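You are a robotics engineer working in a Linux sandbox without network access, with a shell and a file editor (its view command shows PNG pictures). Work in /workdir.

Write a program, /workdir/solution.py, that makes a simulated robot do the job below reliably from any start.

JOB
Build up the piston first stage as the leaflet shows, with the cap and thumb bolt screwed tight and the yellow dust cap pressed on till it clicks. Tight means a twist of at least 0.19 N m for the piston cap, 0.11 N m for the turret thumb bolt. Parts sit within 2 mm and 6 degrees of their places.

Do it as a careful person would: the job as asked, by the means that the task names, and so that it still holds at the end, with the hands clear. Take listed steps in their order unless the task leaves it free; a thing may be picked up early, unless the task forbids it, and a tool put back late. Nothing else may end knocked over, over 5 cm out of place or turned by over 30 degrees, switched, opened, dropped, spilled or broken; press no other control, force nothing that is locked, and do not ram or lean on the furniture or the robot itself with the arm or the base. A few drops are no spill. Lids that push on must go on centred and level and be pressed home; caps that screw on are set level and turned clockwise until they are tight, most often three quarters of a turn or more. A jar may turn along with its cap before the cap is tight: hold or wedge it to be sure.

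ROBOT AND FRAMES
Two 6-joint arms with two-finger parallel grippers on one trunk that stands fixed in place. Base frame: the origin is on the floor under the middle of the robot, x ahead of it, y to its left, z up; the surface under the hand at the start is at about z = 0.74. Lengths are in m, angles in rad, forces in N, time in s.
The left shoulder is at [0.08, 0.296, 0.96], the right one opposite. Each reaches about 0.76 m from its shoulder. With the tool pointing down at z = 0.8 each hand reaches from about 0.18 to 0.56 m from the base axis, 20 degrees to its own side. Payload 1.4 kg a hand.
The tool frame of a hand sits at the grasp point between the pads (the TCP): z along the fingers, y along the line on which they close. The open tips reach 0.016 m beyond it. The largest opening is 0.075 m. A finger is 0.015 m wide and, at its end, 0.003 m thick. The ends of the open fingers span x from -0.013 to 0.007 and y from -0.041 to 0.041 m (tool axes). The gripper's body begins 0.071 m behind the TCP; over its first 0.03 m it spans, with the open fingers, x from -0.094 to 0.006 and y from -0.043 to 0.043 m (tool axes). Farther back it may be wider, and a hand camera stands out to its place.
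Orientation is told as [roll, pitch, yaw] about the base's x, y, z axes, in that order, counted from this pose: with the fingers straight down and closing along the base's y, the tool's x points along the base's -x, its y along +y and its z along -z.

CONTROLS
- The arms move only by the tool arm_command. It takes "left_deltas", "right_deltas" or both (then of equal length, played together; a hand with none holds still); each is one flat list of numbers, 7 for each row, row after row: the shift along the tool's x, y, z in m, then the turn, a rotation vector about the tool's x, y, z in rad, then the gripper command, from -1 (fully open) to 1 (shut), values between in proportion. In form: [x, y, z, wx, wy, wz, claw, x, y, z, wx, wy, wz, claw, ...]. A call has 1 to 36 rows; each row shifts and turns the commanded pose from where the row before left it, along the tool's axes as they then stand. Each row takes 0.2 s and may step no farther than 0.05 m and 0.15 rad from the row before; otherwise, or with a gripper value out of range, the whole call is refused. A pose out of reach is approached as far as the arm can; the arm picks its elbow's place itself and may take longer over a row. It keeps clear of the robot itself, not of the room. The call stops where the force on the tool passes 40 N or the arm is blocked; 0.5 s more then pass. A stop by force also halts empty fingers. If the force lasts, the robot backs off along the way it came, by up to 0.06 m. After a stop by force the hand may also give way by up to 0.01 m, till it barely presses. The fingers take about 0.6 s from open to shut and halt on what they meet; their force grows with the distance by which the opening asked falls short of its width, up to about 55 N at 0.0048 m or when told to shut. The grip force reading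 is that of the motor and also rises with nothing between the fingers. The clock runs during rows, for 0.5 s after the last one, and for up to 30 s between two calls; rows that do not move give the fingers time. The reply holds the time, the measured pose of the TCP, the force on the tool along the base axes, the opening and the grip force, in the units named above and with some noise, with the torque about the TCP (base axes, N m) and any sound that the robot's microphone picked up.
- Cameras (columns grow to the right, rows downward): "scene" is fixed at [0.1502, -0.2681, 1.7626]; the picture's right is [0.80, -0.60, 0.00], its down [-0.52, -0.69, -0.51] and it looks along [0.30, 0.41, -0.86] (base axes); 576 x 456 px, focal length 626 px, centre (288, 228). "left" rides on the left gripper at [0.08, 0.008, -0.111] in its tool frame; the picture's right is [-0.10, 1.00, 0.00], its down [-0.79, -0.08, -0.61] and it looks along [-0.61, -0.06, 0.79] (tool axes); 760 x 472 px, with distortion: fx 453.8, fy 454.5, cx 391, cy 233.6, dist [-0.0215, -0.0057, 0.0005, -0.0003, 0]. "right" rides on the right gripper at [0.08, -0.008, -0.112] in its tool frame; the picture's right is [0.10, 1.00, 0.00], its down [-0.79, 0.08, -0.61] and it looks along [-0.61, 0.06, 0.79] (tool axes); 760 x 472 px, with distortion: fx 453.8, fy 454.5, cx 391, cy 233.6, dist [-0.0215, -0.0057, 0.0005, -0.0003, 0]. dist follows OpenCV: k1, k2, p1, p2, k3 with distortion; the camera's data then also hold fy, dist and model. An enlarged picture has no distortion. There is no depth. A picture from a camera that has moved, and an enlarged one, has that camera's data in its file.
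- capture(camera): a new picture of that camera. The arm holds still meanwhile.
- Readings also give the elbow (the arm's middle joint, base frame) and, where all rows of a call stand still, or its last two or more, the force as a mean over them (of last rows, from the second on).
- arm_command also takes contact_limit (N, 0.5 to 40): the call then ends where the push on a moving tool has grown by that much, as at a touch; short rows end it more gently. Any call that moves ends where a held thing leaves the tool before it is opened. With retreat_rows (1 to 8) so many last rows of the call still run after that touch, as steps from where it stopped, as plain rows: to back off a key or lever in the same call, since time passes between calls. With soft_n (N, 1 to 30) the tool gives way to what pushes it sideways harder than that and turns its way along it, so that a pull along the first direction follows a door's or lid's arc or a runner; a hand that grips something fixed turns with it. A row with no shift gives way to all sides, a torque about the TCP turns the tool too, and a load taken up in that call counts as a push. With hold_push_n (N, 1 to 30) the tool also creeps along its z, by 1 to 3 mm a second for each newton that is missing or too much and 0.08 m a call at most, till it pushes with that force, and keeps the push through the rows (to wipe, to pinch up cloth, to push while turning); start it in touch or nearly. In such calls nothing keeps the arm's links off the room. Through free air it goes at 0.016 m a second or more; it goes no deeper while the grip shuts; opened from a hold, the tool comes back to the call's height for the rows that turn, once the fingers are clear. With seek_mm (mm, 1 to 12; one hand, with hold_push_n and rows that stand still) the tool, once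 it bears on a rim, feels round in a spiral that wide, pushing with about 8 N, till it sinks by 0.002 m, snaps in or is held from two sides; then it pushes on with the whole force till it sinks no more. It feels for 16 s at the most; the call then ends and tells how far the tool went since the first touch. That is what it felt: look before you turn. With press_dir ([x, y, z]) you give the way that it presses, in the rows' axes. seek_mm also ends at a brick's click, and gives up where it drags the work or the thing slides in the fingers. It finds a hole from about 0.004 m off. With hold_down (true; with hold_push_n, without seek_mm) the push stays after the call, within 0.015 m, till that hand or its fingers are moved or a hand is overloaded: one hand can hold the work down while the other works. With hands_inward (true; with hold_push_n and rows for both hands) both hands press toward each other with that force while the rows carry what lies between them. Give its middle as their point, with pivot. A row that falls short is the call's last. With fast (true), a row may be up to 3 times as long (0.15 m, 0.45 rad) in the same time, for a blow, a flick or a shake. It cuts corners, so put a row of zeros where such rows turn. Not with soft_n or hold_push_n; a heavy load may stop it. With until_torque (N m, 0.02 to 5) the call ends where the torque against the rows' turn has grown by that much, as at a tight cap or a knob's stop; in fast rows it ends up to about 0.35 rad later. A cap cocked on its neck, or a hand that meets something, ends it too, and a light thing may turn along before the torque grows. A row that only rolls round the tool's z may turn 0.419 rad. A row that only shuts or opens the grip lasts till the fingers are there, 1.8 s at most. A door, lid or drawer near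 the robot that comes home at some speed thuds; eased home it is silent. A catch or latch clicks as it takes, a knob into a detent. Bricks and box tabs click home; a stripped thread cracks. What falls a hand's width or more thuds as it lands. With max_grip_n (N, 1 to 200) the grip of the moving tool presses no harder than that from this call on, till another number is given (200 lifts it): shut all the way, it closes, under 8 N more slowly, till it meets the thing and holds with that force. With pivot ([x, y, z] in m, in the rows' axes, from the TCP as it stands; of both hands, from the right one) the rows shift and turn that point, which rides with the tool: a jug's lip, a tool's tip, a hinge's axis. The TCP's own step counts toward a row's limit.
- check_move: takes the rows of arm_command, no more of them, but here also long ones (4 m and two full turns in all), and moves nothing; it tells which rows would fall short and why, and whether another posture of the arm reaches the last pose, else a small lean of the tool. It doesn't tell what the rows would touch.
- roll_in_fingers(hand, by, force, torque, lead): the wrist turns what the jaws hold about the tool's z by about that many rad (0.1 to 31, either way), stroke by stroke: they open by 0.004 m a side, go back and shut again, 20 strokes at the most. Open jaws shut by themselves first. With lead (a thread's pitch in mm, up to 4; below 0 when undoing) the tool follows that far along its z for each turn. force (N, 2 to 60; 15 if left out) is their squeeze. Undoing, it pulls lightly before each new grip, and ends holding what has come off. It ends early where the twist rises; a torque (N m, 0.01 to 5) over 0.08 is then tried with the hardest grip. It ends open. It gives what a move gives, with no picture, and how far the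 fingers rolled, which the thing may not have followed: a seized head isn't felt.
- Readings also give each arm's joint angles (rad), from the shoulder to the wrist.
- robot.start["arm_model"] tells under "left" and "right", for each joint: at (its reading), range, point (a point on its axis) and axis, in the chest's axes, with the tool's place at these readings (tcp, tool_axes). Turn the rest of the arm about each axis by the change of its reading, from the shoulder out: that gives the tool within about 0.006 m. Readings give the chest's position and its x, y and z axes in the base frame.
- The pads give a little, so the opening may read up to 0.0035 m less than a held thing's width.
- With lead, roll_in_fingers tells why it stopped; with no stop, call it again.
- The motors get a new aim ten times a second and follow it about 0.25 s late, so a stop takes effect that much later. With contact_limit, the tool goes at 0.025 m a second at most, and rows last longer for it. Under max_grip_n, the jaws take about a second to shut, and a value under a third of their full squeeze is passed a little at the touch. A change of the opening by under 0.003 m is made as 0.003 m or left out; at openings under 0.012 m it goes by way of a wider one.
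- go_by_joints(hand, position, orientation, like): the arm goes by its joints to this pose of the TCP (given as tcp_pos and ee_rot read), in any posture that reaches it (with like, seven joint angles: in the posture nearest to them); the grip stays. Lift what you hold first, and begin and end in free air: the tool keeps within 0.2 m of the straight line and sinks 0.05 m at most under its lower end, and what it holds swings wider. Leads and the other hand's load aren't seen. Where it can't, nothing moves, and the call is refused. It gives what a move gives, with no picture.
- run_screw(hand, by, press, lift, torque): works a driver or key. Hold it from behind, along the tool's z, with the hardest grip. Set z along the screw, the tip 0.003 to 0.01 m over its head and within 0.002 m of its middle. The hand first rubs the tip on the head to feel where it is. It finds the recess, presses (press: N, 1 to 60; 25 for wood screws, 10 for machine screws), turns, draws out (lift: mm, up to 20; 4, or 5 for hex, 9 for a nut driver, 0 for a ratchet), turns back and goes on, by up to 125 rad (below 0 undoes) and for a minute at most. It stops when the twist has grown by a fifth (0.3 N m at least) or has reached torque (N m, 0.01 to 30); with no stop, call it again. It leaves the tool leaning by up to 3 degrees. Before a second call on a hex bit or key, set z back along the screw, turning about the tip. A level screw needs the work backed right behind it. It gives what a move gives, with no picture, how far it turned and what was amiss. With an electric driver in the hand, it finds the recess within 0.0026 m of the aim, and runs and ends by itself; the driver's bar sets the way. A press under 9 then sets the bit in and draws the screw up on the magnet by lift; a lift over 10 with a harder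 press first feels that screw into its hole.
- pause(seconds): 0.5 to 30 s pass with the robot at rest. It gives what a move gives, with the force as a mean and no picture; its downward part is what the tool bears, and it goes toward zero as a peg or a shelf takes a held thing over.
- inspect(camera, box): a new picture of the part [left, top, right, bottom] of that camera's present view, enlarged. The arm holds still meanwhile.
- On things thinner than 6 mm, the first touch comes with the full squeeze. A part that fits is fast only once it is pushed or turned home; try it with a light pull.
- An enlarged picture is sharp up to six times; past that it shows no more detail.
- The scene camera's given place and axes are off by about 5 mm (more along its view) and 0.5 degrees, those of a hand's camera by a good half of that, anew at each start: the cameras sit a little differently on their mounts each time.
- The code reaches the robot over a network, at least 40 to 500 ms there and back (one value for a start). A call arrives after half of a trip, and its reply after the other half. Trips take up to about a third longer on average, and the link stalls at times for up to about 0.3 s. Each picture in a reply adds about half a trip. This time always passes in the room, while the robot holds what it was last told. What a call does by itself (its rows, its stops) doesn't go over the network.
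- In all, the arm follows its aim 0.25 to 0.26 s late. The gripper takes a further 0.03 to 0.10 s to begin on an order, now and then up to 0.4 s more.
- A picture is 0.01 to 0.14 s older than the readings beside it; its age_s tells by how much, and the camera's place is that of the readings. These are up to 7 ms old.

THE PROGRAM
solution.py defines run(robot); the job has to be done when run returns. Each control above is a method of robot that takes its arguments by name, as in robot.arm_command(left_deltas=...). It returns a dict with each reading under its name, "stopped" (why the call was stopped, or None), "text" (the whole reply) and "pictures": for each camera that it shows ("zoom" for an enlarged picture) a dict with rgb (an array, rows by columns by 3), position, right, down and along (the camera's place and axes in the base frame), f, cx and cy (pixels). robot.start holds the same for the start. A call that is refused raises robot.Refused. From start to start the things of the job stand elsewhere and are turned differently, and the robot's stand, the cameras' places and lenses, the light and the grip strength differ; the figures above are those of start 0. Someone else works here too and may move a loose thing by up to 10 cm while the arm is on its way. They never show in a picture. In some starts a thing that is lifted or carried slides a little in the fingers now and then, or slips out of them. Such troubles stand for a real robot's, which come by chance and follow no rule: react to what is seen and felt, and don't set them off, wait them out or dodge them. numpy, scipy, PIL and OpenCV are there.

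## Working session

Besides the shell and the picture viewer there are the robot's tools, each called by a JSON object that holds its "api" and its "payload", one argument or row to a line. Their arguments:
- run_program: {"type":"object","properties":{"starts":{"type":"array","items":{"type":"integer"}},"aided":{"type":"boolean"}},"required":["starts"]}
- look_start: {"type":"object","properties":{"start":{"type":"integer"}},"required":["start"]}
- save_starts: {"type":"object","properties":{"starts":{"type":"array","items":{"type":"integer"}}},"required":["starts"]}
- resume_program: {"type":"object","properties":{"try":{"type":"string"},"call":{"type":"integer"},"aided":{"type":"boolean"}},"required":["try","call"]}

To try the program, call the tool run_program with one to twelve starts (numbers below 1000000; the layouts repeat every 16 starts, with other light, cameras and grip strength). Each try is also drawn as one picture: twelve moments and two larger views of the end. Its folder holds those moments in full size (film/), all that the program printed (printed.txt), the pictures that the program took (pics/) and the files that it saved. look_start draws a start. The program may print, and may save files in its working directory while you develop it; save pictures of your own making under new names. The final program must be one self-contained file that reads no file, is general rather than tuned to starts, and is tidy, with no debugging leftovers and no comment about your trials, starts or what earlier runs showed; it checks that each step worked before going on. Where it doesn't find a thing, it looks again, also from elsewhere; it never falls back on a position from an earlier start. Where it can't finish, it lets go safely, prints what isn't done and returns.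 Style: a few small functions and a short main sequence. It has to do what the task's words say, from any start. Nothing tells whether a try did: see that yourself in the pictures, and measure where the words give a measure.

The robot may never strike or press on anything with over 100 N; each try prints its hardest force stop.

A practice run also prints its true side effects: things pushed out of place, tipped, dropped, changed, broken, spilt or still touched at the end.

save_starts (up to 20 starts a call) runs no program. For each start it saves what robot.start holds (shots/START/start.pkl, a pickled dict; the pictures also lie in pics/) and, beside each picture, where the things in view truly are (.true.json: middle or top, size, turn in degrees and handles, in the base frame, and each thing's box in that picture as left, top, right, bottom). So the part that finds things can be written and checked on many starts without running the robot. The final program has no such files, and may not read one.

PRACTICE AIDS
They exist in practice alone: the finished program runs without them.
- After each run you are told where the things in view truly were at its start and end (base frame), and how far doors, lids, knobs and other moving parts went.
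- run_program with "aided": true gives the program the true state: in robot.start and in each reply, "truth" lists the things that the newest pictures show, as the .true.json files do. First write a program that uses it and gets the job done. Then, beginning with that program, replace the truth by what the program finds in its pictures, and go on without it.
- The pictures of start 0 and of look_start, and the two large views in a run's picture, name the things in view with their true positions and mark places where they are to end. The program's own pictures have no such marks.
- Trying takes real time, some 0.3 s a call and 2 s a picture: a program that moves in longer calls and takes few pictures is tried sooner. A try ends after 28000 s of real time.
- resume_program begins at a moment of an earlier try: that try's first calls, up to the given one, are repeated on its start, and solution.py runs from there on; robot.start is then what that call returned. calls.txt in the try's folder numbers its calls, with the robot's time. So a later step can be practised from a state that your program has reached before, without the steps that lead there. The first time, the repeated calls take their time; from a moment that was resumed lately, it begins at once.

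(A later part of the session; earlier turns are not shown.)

```bash
cd /workdir && cat dev/src/a_geom.py dev/src/b_shapes.py
```

```text
"""Builds up the piston first stage: seat, shim, spring, piston, cap, washer, turret, thumb bolt, dust cap.

Poses are 4 x 4 matrices in the site frame: its origin lies on the job board under the body's axis, the inlet
points along -x. Things are found by fitting the outlines of their known shapes to the edges in a picture.
"""
from contextlib import suppress
from dataclasses import dataclass
from itertools import product

import cv2
import numpy as np
from numpy.linalg import inv, norm
from scipy.ndimage import binary_fill_holes
from scipy.optimize import least_squares
from scipy.spatial.transform import Rotation

MM, DEG = 0.001, np.pi / 180
X, Y, Z = np.eye(3)


class Trouble(Exception):
    """A step did not work."""


class Lost(Exception):
    """A part is nowhere to be found."""


class NoWay(Trouble):
    """A move is not possible; nothing has moved."""


class Stopped(Trouble):
    """A move ended early."""


# ---------------------------------------------------------------- geometry

def rot(vector):
    return cv2.Rodrigues(np.array(vector, float))[0]


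def frame(axes=np.eye(3), origin=(0, 0, 0)):
    pose = np.eye(4)
    pose[:3, :3], pose[:3, 3] = axes, origin
    return pose


def shift(vector):
    return frame(origin=vector)


def turn(vector, about=(0, 0, 0)):
    return frame(rot(vector), about - rot(vector) @ about)


def rotvec(pose):
    return Rotation.from_matrix(pose[:3, :3]).as_rotvec()


def apply(pose, points):
    return points @ pose[:3, :3].T + pose[:3, 3]


def apply_each(poses, points):
    return np.einsum('nij,kj->nki', poses[:, :3, :3], points) + poses[:, None, :3, 3]


def unit(vectors):
    return vectors / (norm(vectors, axis=-1, keepdims=True) + 1e-12)


def swing(start, end):
    """The shortest turn that takes one direction into another."""
    axis = np.cross(start, end)
    return unit(axis) * np.arctan2(norm(axis), start @ end)


def polyline(corners, step, weight):
    """Outline points along a chain of corners: place, direction and weight of each."""
    rows = []
    for a, b in zip(corners, corners[1:]):
        count = max(1, int(norm(b - a) / step))
        share = (np.arange(count)[:, None] + 0.5) / count
        rows.append(np.c_[a + share * (b - a), np.tile([*unit(b - a), weight], (count, 1))])
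    return np.vstack(rows)


# ---------------------------------------------------------------- solids

class Section:
    """The signed distance to a polygon that is given in mm."""

    def __init__(self, corners, cell):
        corners = np.array(corners, float)
        self.cell, self.low, self.high = cell * MM, (corners.min(0) - 6) * MM, (corners.max(0) + 6) * MM
        filled = np.zeros(((self.high - self.low) / self.cell + 2).astype(int)[::-1], np.uint8)
        cv2.fillPoly(filled, [np.round((corners * MM - self.low) / self.cell).astype(np.int32)], 1)
        outer, inner = (cv2.distanceTransform(mask, cv2.DIST_L2, 5) for mask in (1 - filled, filled))
        self.grid = (outer - inner + filled) * self.cell

    def distance(self, u, v):
        near_u, near_v = np.clip(u, self.low[0], self.high[0]), np.clip(v, self.low[1], self.high[1])
        column, row = ((w - low) / self.cell + 0.5 for w, low in zip((near_u, near_v), self.low))
        return self.grid[row.astype(int), column.astype(int)] + np.hypot(u - near_u, v - near_v)


class Turned:
    """A solid of revolution. Its section runs anticlockwise as (radius, height, how plainly that rim shows).

    A weight below zero marks a rim that only stands for the grain of the surface, like the coils of a spring.
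    """

    def __init__(self, *corners):
        table = np.array([(*corner, 1)[:3] for corner in corners], float)
        self.corners, self.weights = table[:, :2] * MM, table[:, 2]
        (self.radius, self.height), self.size = self.corners.max(0), norm(self.corners, axis=1).max()
        self.rims = np.vstack([np.insert(self.corners, 1, 0, axis=1) @ rot(k * np.pi / 6 * Z) for k in range(12)])
        self.section = Section(np.c_[np.where(table[:, 0] > 0, table[:, 0], -3), table[:, 1]], 0.1)

    def distance(self, points):
        return self.section.distance(np.hypot(points[..., 0], points[..., 1]), points[..., 2])

    def outline(self, eye, step):
        rows, sides = [], np.roll(self.corners, -1, 0) - self.corners
        for k, ((r, z), (dr, dz)) in enumerate(zip(self.corners, sides)):
            if r == 0:
                continue
            angle = np.linspace(0, 2 * np.pi, max(10, int(2 * np.pi * r / step)), endpoint=False)
            c, s, zero = np.cos(angle), np.sin(angle), 0 * angle
            before, after = (b * (eye[0] * c + eye[1] * s - r) > a * (eye[2] - z) for a, b in sides[[k - 1, k]])
            convex = sides[k - 1, 0] * dz > sides[k - 1, 1] * dr
            weight = np.where(before & after, self.weights[k], (before != after) & convex)
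            rows.append(np.c_[r * c, r * s, z + zero, -s, c, zero, weight])
            grazing = (r + dr / dz * (eye[2] - z)) / np.hypot(*eye[:2]) if dz > 1.4 * MM else 1
            if abs(grazing) < 1:
                for a in np.arctan2(eye[1], eye[0]) + np.arccos(grazing) * np.array([1, -1]):
                    rows.append(polyline(np.array([[r, 0, z], [r + dr, 0, z + dz]]) @ rot(a * Z).T, step, 1))
        return np.vstack(rows)


class Block:
    """A box between two corners that are given in mm; its outline is the rim of its top."""

    def __init__(self, low, high, weight=0):
        self.low, self.high, self.weight = np.array(low) * MM, np.array(high) * MM, weight
        self.size, self.height = norm(np.maximum(-self.low, self.high)), self.high[2]
        self.rims = np.array(list(product(*zip(self.low, self.high))))

    def distance(self, points):
        beyond = np.maximum(self.low - points, points - self.high)
        return norm(np.maximum(beyond, 0), axis=-1) + np.minimum(beyond.max(-1), 0)

    def outline(self, eye, step):
        (x0, y0, _), (x1, y1, z) = self.low, self.high
        corners = np.array([[x0, y0, z], [x1, y0, z], [x1, y1, z], [x0, y1, z], [x0, y0, z]])
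        return polyline(corners, 2 * step, self.weight)


class Gripper:
    """A hand in its tool frame: two flat fingers, and balls for the palm, the wrist and the camera."""

    SIDE = np.array([(7, 16), (-4, 16), (-25, -15), (-38, -30), (-54, -39), (-94, -44), (-94, -58), (14, -58),
                     (8, -12)])
    SECTION = Section(SIDE, 0.5)
    EDGE = np.array([(-26.7, 0, -13.7), (-5.7, 0, 14.3), (5.8, 0, 14.6), (7, 2.3, 14), (8, 6.6, -14.2),
                     (10.5, 14.2, -39.4)]) * MM
    BALLS = np.array([(-68, 22, -85, 28), (-68, -22, -85, 28), (-16, 22, -85, 28), (-16, -22, -85, 28),
                      (-44, 0, -130, 40), (-44, 0, -180, 42), (-44, 0, -235, 45), (40, 0, -135, 18),
                      (91, 0, -125, 17)]) * MM
    SIGHT_LINE = np.array([(60, 0, -83, 10)]) * MM
    size = 0.3

    def __init__(self, gap):
        self.gap = gap

    @staticmethod
    def thickness(z):
        return np.interp(z, [-58 * MM, -12 * MM, 16 * MM], [22 * MM, 7.5 * MM, 3 * MM])

    def distance(self, points):
        x, y, z = np.moveaxis(points, -1, 0)
        across = np.abs(y) - self.gap / 2
        fingers = np.maximum(self.SECTION.distance(x, z), np.maximum(-across, across - self.thickness(z)))
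        return np.min([fingers] + [norm(points - ball[:3], axis=-1) - ball[3] for ball in self.BALLS], axis=0)

    def outline(self, eye, step):
        return np.vstack([polyline((self.EDGE + self.gap / 2 * Y) * [1, side, 1], step, 1) for side in (1, -1)])

    def finger(self, side):
        """Points round the rims of a finger."""
        rim = np.insert(self.SIDE[[5, 4, 3, 2, 1, 0, 8, 7]], 1, 0, axis=1) * MM
        x, _, z = np.vstack([rim, polyline(rim, 9 * MM, 0)[:, :3]]).T
        return np.vstack([np.c_[x, side * (self.gap / 2 + depth), z] for depth in (0 * z, self.thickness(z))])

    def probes(self, load=None):
        """Balls (x, y, z, radius) that stand for the hand and its load where their room is checked."""
        points = np.vstack([self.finger(1), self.finger(-1)] + ([load.rims()[::2]] if load else []))
        balls = np.vstack([np.insert(points, 3, 0, axis=1), self.BALLS, self.SIGHT_LINE])
        balls[:, 3] += 0.03 * np.hypot(balls[:, 0], balls[:, 2] - 0.016)
        return balls


@dataclass(eq=False)
class Thing:
    """A solid at a pose."""
    solid: object
    pose: np.ndarray

    def distance(self, points):
        return self.solid.distance(apply(inv(self.pose), points))

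    def rims(self):
        return apply(self.pose, self.solid.rims)


def ring(outer, inner, height, bevel, inner_bevel):
    return Turned((inner + inner_bevel, 0), (outer - bevel, 0, 0), (outer, bevel), (outer, height - bevel),
                  (outer - bevel, height), (inner + inner_bevel, height), (inner, height - inner_bevel),
                  (inner, inner_bevel))


# ---------------------------------------------------------------- the things of the job

SHAPES = {
    'seat': Turned((0, 0), (5.3, 0), (5.9, .6, .3), (5.9, 15.3, .2), (5.35, 16), (0, 16)),
    'shim': ring(14.55, 9.4, 3, .6, .5),
    'spring': Turned((10.8, .8, 0), (11.7, 0, 0), (13.1, .85, 0), (13.45, 1.6, 0),
                     *[(13.45, z, -1) for z in (4, 9, 14, 19, 24)], (13.45, 26.4, 0), (13.15, 27.2, 0),
                     (12, 28, 0), (10.8, 27.2, 0), (10.3, 26.4, 0), (10.3, 1.6, 0)),
    'piston': Turned((0, 0), (5.4, 0), (5.8, .4), (5.85, 30, .3), (8.5, 33), (8.5, 35.2), (16.1, 35.2, .5),
                     (16.45, 35.5), (16.45, 38.55), (16.45, 41.3), (16.45, 44), (15.55, 45), (2.85, 45),
                     (2.85, 40, 0), (0, 40)),
    'cap': Turned((17.5, 0), (20, 0), (20.4, .2), (20.55, 16, 0), (21.5, 17.4, 0), (21.55, 49, 0), (20.4, 50.8, 0),
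                  (20.4, 54.85), (18.3, 56.9, .5), (7.7, 57, .2), (7.75, 81.5), (7.05, 82), (4.5, 82), (4.5, 70, 0),
                  (0, 70), (0, 51), (17, 51, 0), (17, .5, 0)),
    'washer': ring(16.85, 8.5, 3, .55, .45),
    'turret': ring(18.9, 8.4, 22, .65, .85),
    'bolt': Turned((0, 0), (2.9, 0, .3), (3.65, .85, .3), (3.7, 12.6, .3), (12.15, 12.6, .3), (12.5, 12.9, .3),
                   (12.55, 23.45, 0), (11.35, 25), (0, 25)),
    'dust': Turned((11.8, 0), (14.2, 0), (14.2, 15.5, .5), (14.2, 16.8), (14.2, 18.7), (12.9, 20), (0, 20), (0, 16),
                   (11.8, 16, 0)),
    'body': Turned((0, 19), (11, 19, 0), (11, 34.6, 0), (14, 34.6, 0), (20.45, 39.2), (20.45, 67.2), (20.05, 68.1),
                   (16.55, 69.3, .7), (16.6, 77.25), (16.05, 78), (8.95, 77.8, .3), (9, 84.95, .6), (8.2, 86, .7),
                   (7, 86), (6.45, 85), (6.45, 50, 0), (0, 50)),
    'inlet': Turned((0, 18), (8.6, 18, 0), (9.15, 25, 0), (15.65, 25, 0), (16.45, 27.5, 0), (16.65, 34.9, 0),
                    (15.55, 38.5, .7), (10.5, 39.35), (10.4, 50.35, 0), (9.25, 52.7, .5), (6.85, 52.7), (4.8, 52.25),
                    (0, 52.25)),
}
INLET = frame(rot(-90 * DEG * Y), 50.7 * MM * Z)
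MOUTH = Thing(Turned((0, 85.9), (6.45, 85.9), (6.45, 86), (0, 86)), frame())
PLATE = Thing(Block((-49.6, -64.7, 0), (49.6, 64.7, 19.1), 0.5), frame())
BOARD = Thing(Block((-165, -280, -11), (115, 280, 0), 0.3), frame())
BOARD_COLOUR = np.array([0.82, 1, 1.1])
LEAFLET = Thing(Block((0, -320, -50), (200, 320, 310)), frame(rot(24 * DEG * Y), (0.136, 0, -0.011)))
BODY = [Thing(SHAPES['body'], frame()), Thing(SHAPES['inlet'], INLET), PLATE]
FIXTURES = [Thing(Turned((0, 0), (r, 0), (r, z), (0, z)), shift([x * MM, y * MM, 0]))
            for x, y, r, z in ((5, 135, 11, 20), (0, -135, 9, 12), (-100, 125, 11, 3), (-95, 190, 12, 9),
                               (-100, -125, 12, 9))]
```

```bash
cd /workdir && cat dev/src/f_plan.py dev/src/i_fasten.py dev/src/j_main.py
```

```text
# ---------------------------------------------------------------- parts and grasps

SPINS = np.array([turn(angle * Z) for angle in np.arange(0, 360, 15) * DEG])
VIVID = 120


class Part:
    """A loose part. All lengths are given in mm.

    levels: where along the axis of its place it first meets the stack, where it enters its fit, where it is let go,
    the highest at which it then counts as in place, and where it is home.
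    grips: for each, its height on the part, the radius there, how far the finger tips reach beyond it, and a cost.
    tilts: the angles at which its axis may rest; it is put down at one of the first two.
    hue: its colour, on a scale of 180, or None if it is white, black or bare steel.
    tone, grain: the range of its brightness against its surroundings, and that of its surface's grain.
    squeeze, weight: the force (N) with which it is held, and that with which it pulls the hand down.
    thread: in how many turns, of 1 mm each, it is home, and the twist (N m) that makes it tight.
    """

    def __init__(self, name, levels, grips, tilts, hue=None, tone=(0, 9), grain=(0, 9), squeeze=30, weight=0,
                 two_ended=False, thread=None, axis=frame()):
        self.name, self.solid, self.hue, self.looks = name, SHAPES[name], hue, np.transpose([tone, grain])
        self.squeeze, self.weight, self.two_ended, self.thread, self.axis = squeeze, weight, two_ended, thread, axis
        self.tilts, self.out, self.gap = np.array(tilts) * DEG, axis[:3, 2], 2 * self.solid.radius + 0.017
        self.clear, self.entry, self.free, self.rest, self.home = np.array(levels) * MM
        wide = self.solid.corners[self.solid.corners[:, 0] > 0.85 * self.solid.radius, 1]
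        self.middle, self.bulk = self.solid.height / 2 * Z, (wide.min() + wide.max()) / 2 * Z
        self.flip, self.away = turn(np.pi * Y, self.middle), max(self.clear + 0.016 - self.free, 0.03) * self.out
        grasps = [(shift(height * MM * Z) @ frame(rot(-lean * Y) @ DOWN)
                   @ shift(-MM * np.array([1 + 2.5 * np.sin(lean), 0, 15.5 - depth])), 2 * radius * MM, cost)
                  for height, radius, depth, cost in grips for lean in np.arange(-180, 180, 7.5) * DEG]
        grasps = [(grasp, width, cost) for grasp, width, cost in grasps
                  if Gripper(width + 0.002).distance(apply(inv(grasp), self.solid.rims)).min() > 0]
        self.grasps, self.widths, self.costs = map(np.array, zip(*grasps))

    def at(self, level):
        return self.axis @ shift(level * Z)

    def level(self, pose):
        return (pose - self.axis)[:3, 3] @ self.out

    def has_colour(self, pixels):
        """Whether enough of these pixels have the part's colour."""
        if not len(pixels):
            return False
        hue, saturation, _ = cv2.cvtColor(pixels[None], cv2.COLOR_RGB2HSV)[0].T.astype(int)
        if self.hue is None:
            return (saturation > VIVID).mean() < 0.3
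        return ((saturation > VIVID) & (np.abs((hue - self.hue + 90) % 180 - 90) < 8)).mean() > 0.1


PARTS = [
    Part('seat', (86, 86, 80, 76.5, 58), [(13, 5.9, 4, 0), (15, 5.9, 2.7, 0.7)], (0, 90), tone=(0.75, 9),
         grain=(0, 0.4), two_ended=True),
    Part('shim', (86, 86, 82, 80, 78), [(1.5, 14.55, 2.7, 0)], (0, 0, 22, 44), hue=0, two_ended=True),
    Part('spring', (86, 86, 81.5, 83, 81), [(18, 13.5, 7, 0)], (0, 90), tone=(0.3, 9), grain=(0.8, 9), two_ended=True),
    Part('piston', (109, 86, 75, 76, 74), [(40, 16.45, 5, 0), (20, 5.9, 5, 0.3)], (0, 73, 180), hue=20, weight=0.6),
    Part('cap', (119, 119, 76, 75, 68.2), [(45, 21.4, 10, 0), (33, 21.4, 10, 0)], (0, 90), tone=(0.3, 9),
         grain=(0.13, 9), squeeze=45, weight=2.3, thread=(3.9, 0.19)),
    Part('washer', (150.3, 150.3, 132, 127.3, 125.3), [(1.5, 16.85, 2.7, 0)], (0, 0, 20, 39), hue=110,
         two_ended=True),
    Part('turret', (150.3, 150.3, 129.5, 130.3, 128.3), [(13, 18.9, 6, 0)], (0, 90, 25), tone=(0.45, 9),
         grain=(0, 0.45), weight=1.6),
    Part('bolt', (150.3, 150.3, 144, 146.5, 138.3), [(19.5, 12.55, 4, 0)], (0, 90, 51, 180), tone=(0, 0.55),
         grain=(0, 0.6), weight=0.4, thread=(5.9, 0.11)),
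    Part('dust', (52.7, 52.7, 42, 45.5, 38.8), [(13, 14.2, 5, 0)], (0, 90, 25, 180), hue=24, squeeze=20, axis=INLET),
]
SEAT, SPRING, CAP, DUST = (part for part in PARTS if part.name in ('seat', 'spring', 'cap', 'dust'))


def holds(cell, arm, part, grasps, pose, away=0.04 * Z):
    """For each spin about the axis of the part at a pose, and each of these grasps: the hand's pose and a cost.

    The hand comes down to that far away from the pose, and from there straight up to it.
    """
    poses = pose @ SPINS[:, None] @ grasps
    costs = strain(arm, poses) + strain(arm, shift(away) @ poses) + 0.6 * (1 + poses[..., 2, 2])
    probes = Gripper(part.gap).probes()
    costs[(poses[..., 2, :3] @ probes[:, :3].T + poses[..., 2, 3:] - probes[:, 3]).min(-1) < -0.012] = np.inf
    for offset in (0 * Z, away, away + 0.02 * Z, away + 0.04 * Z)[:2 if away[2] > 0.01 else 4]:
        left = np.isfinite(costs)
        room = cell.room(shift(offset) @ poses[left], probes, but=cell.loose.get(part))
        costs[left] += np.where(room > -0.007, np.exp(-room / 0.003) + 3 * (room < -0.0005), np.inf).sum(0)
    return poses, costs


def best_hold(cell, arm, part, grasp, pose, away=0.04 * Z):
    """The hand's pose, seen from the part, with the spin that suits this pose of the part best."""
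    poses, costs = holds(cell, arm, part, grasp, pose, away)
    if np.isinf(costs.min()):
        raise NoWay(f'the {arm.name} hand has no room with the {part.name}')
    return inv(pose) @ poses[costs.argmin(), 0]


def resting(part, tilt, heading, spot, centre=None):
    """The pose of the part, so tilted toward a heading, with its middle or another centre lowered over a spot."""
    centre = part.middle if centre is None else centre
    pose = frame(rot(heading * Z) @ rot(tilt * Y), (*spot[:2], 0)) @ shift(-centre)
    rims = Thing(part.solid, pose).rims()
    ground = np.full(len(rims), -0.011)
    for thing in [BOARD, PLATE] + (FIXTURES if np.sin(tilt) < 0.1 else []):
        under = thing.distance(rims * [1, 1, 0] + (thing.solid.height - MM) * Z) < 0
        ground[under] = np.maximum(ground[under], thing.solid.height)
    return shift((ground - rims[:, 2]).max() * Z) @ pose


def rests(cell, part):
    """The ways in which the part can be put down on the most open spots of the board."""
    grid = np.mgrid[-0.125:0.07:0.01, -0.24:0.241:0.01, 0.002:0.003].reshape(3, -1).T
    room = np.min([np.minimum(thing.distance(grid), thing.distance(grid + 0.04 * Z))
                   for thing in cell.things(but=cell.loose.get(part))] + [inland(grid) + 0.01], axis=0)
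    spots = []
    while room.max() > part.solid.size / 2 + 0.004 and len(spots) < 5:
        spots.append(grid[room.argmax()])
        room[norm(grid - spots[-1], axis=1) < 0.1] = 0
    return [(tilt, heading, spot) for spot in spots for tilt in set(part.tilts[:2])
            for heading in np.arange(0, 360 if tilt else 1, 45) * DEG]


def inland(points):
    """How far within the board's edge points are."""
    return np.minimum(points - BOARD.solid.low, BOARD.solid.high - points)[..., :2].min(-1)


@dataclass
class Transfer:
    """One arm takes the part by a grasp and brings it to a pose on the board, or to its place if that is None."""
    cost: float
    arm: Arm
    grasp: int
    source: np.ndarray
    target: np.ndarray


def plan(cell, part, shunned, direct):
    """The first transfer of the cheapest way to the part's place, with up to two rests on the board.

    shunned holds an extra cost for each arm and grasp.
    """
    def table(pose, *away):
        return np.array([holds(cell, arm, part, part.grasps, pose, *away)[1].min(0) + part.costs for arm in cell.arms])

    def best(costs, target):
        end, arm, grasp = np.unravel_index(costs.argmin(), costs.shape)
        return Transfer(costs.min(), cell.arms[arm], grasp, ends[end], target)

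    pose = cell.loose[part].pose
    ends = [pose, pose @ part.flip][:1 + part.two_ended]
    start = np.array([table(end) + 0.1 * (end[2, 2] < -0.5) for end in ends]) + shunned
    goal = table(part.at(part.free), part.away)
    options = [best(start + goal + (0 if direct else np.inf), None)]
    if options[0].cost > 1.5:
        stops = rests(cell, part)
        tables = np.array([table(resting(part, *stop)) for stop in stops]) + 0.6
        last = (tables + goal).min((1, 2))
        onward = np.minimum(last, ((tables[:, None] + tables).min((2, 3)) + last).min(1))
        for (tilt, heading, spot), costs, rest in zip(stops, tables, onward):
            options.append(best(start + costs + rest, resting(part, tilt, heading, spot)))
            if tilt and pose[2, 2] < -0.5:
                early = resting(part, tilt + 22 * DEG, heading, spot)
                options.append(best(start + table(early) + rest + 1.5, early))
    choice = min(options, key=lambda option: option.cost)
    if np.isinf(choice.cost):
        del cell.loose[part]
        raise Trouble(f'no way to take hold of the {part.name}')
    return choice


# ---------------------------------------------------------------- screwing and pressing

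def sight(cell, arm, point):
    """Corrects an arm's errors by its own view of the stack."""
    view = cell.look(arm, point, 0.15)
    if register(view, cell.stack, [], 0.008, 0.015) > 0.3:
        arm.learn(view.pose, point)


def stands_proud(cell, arm, part):
    """Looks anew at the last part of the stack. Gives how far it stands above its home."""
    look_from(cell, arm, part.at(part.free)[:3, 3], 0.28, 0, 0.45)
    cell.stack.pop()
    check_place(cell, arm, part)
    return part.level(cell.stack[-1].pose) - part.home if cell.is_placed(part) else np.inf


def best_stroke(cell, arm, part):
    """The cost, the hand's first pose and the angle of the best clockwise stroke on the part at its place."""
    grasps = np.array([shift(0.005 * grasp[:3, 2] * [1, 1, 0]) @ grasp for grasp in part.grasps])
    poses, costs = holds(cell, arm, part, grasps, part.at(part.home + 0.001), 0.05 * Z)
    options = []
    for count in range(3, 13):
        total = costs[(np.arange(24)[:, None] - np.arange(count)) % 24].max(1) + 6 / count + 1 + grasps[:, 2, 2]
        options.append((total.min(), poses[np.unravel_index(total.argmin(), total.shape)], (count - 1) * 15 * DEG))
    return min(options, key=lambda option: option[0])


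def arc(arm, start, angles):
    """The joint angles that turn a hand clockwise about the body's axis, bearing down a little."""
    return arm.joints(np.array([shift(-min(angle / 0.3, 1) * MM * Z) @ turn(-angle * Z) @ start for angle in angles]))


def take_hold(arm, part, start, squeeze):
    """Opens the fingers, turns the hand back to where its strokes start and shuts them on the part."""
    arm.grip(part.gap - 0.005)
    turned = -rotvec(arm.pose() @ inv(start))[2]
    arm.follow(arc(arm, start, [*np.linspace(turned, 0, 2 + int(abs(turned) / 0.135))[1:], 0]))
    arm.grip(0, squeeze)
    if arm.gap < 2 * part.solid.radius - 0.0045:
        raise Trouble(f'the fingers missed the {part.name}')


def turn_home(arm, part, start, stroke, level):
    """Runs the part down in light strokes, then turns on bit by bit. Gives whether it got well beyond tight."""
    turns, tight = part.thread
    left = 2 * np.pi * min(turns, (level - part.home) / MM) - 1.2
    while left > -7.5:
        running = left > 0.15 and arm.twist < 0.16
        angle = min(left, stroke) if running else stroke
        take_hold(arm, part, start, 22 if running else 200)
        if running:
            arm.follow(arc(arm, start, np.linspace(0, angle, 2 + int(angle / 0.135))[1:]))
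        else:
            for step in np.arange(0.07, angle, 0.07):
                arm.follow(arc(arm, start, [step]))
                if arm.twist > tight + 0.14:
                    return True
        left -= angle
    return False


def screw(cell, part):
    """Screws the part down. Gives whether it then is tight and is seen to be home."""
    _, start, stroke, arm = min(((*best_stroke(cell, arm, part), arm) for arm in cell.arms), key=lambda way: way[0])
    pose, tight = cell.stack[-1].pose, False
    park(cell, cell.other(arm))
    arm.grip(part.gap)
    travel(cell, arm, shift(0.05 * Z) @ start)
    sight(cell, arm, pose[:3, 3])
    with suppress(Trouble):
        arm.settle(shift(0.04 * Z) @ start, -Z, 0.003)
        arm.slide(start)
        sight(cell, arm, pose[:3, 3])
        arm.settle(start, -Z, 0.0015)
        tight = turn_home(arm, part, start, stroke, part.level(pose))
    let_go(arm, part, Z)
    if stands_proud(cell, arm, part) > 0.0012 or not tight:
        return False
    cell.stack[-1].pose = part.at(part.home)
    return True


def pinch_pose(cell, gap):
    """The arm and the pose in which its fingers span the dust cap's end and the back of the inlet's wheel."""
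    grasps = [frame(np.c_[-side * Y, side * Z, -X], (0.025, side * 0.0015, 0.023 + gap / 2)) for side in (1, -1)]
    poses = np.array([INLET @ turn(angle * DEG * Z) @ grasp for angle in range(-90, 91, 5) for grasp in grasps])
    crowding = np.exp(-cell.room(poses, Gripper(gap).probes()).min(0) / 0.001)
    costs = np.array([strain(arm, poses) + strain(arm, poses @ shift(-0.04 * Z)) + crowding for arm in cell.arms])
    arm, best = np.unravel_index(costs.argmin(), costs.shape)
    return cell.arms[arm], poses[best]


def press(cell, part):
    """Squeezes the dust cap onto the inlet with one hand. Gives whether it has clicked home."""
    gap, point = 0.045, part.at(0.02)[:3, 3]
    arm, goal = pinch_pose(cell, gap)
    way = goal[:3, 2]
    park(cell, cell.other(arm))
    arm.grip(gap)
    travel(cell, arm, shift(-0.04 * way) @ goal)
    sight(cell, arm, point)
    for _ in range(4):
        arm.settle(shift(-0.011 * way) @ goal, way, 0.0006)
        sight(cell, arm, point)
        if abs((goal - arm.pose())[:3, 3] @ part.out) < 0.0007:
            break
    arm.creep((goal - arm.pose())[:3, 3] @ way * way, 0.002)
    clicked = 'snap' in arm.grip(0, 200)['text'] or 0.03 < arm.gap < 0.0337
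    arm.grip(gap)
    arm.slide(shift(-0.04 * way) @ arm.pose())
    return stands_proud(cell, arm, part) < 0.002 and clicked


# ---------------------------------------------------------------- the job

def find(cell, part):
    """Looks for a part on the board, then in its place, then at any tilt and among the things taken for others."""
    survey(cell, [part])
    if not cell.knows(part):
        check_place(cell, cell.arms[0], part)
    if not cell.knows(part):
        cell.elusive.add(part)
        cell.loose.clear()
        survey(cell, [other for other in PARTS if not cell.is_placed(other)])
    if not cell.knows(part):
        raise Lost(f'the {part.name} is nowhere to be seen')


def carry(cell, part, shunned, direct):
    """Takes a loose part to its place, or to a rest on the way there."""
    transfer = plan(cell, part, shunned, direct)
    alike = part.grasps[:, :3, 2] @ part.grasps[transfer.grasp, :3, 2] > 0.93
    costs = shunned[cell.arms.index(transfer.arm)]
    costs[alike] = 2 * costs[alike] + 0.2
    pick(cell, part, transfer)
    if transfer.target is None:
        insert(cell, transfer.arm, part)
        check_place(cell, cell.other(transfer.arm), part)
    else:
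        set_down(cell, transfer.arm, part, transfer.target)


def advance(cell, part, shunned, direct=True):
    """Takes the next step with a part. Gives whether it is then in its place and made fast."""
    for arm in cell.arms:
        if arm.part:
            put_away(cell, arm)
    if not cell.knows(part):
        find(cell, part)
    if part in cell.loose:
        carry(cell, part, shunned, direct)
    if not cell.is_placed(part):
        return False
    return screw(cell, part) if part.thread else part is not DUST or press(cell, part)


def secure(cell, part, shunned):
    """Takes a step to get a lying part away from the board's edge. Gives whether it can no longer roll off."""
    thing = cell.loose.get(part)
    if thing and (abs(thing.pose[2, 2]) > 0.9 or inland(apply(thing.pose, part.middle)) > 0.033):
        return True
    return advance(cell, part, shunned, direct=False)


def withdraw(cell, arm):
    """Puts down what a hand may still hold and takes it out of the way."""
    if arm.part:
        put_away(cell, arm)
    park(cell, arm)
    return True


def persist(tries, step, *arguments):
    """Repeats a step till it gives True. Gives whether it did."""
    for _ in range(tries):
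        try:
            if step(*arguments):
                return True
        except Trouble as trouble:
            print(f'trying again: {trouble}')
    return False


def run(robot):
    cell, left = Cell(robot), list(PARTS)
    shunned = {part: np.zeros((2, len(part.grasps))) for part in PARTS}
    try:
        set_up(cell)
        survey(cell, PARTS)
        with suppress(Lost):
            persist(6, secure, cell, CAP, shunned[CAP].copy())
        while left and persist(14, advance, cell, left[0], shunned[left[0]]):
            left.pop(0)
    except (Trouble, Lost) as trouble:
        print(trouble)
    for arm in cell.arms:
        persist(3, withdraw, cell, arm)
    print(f'not done: {", ".join(part.name for part in left)}' if left else 'all parts are mounted')
```

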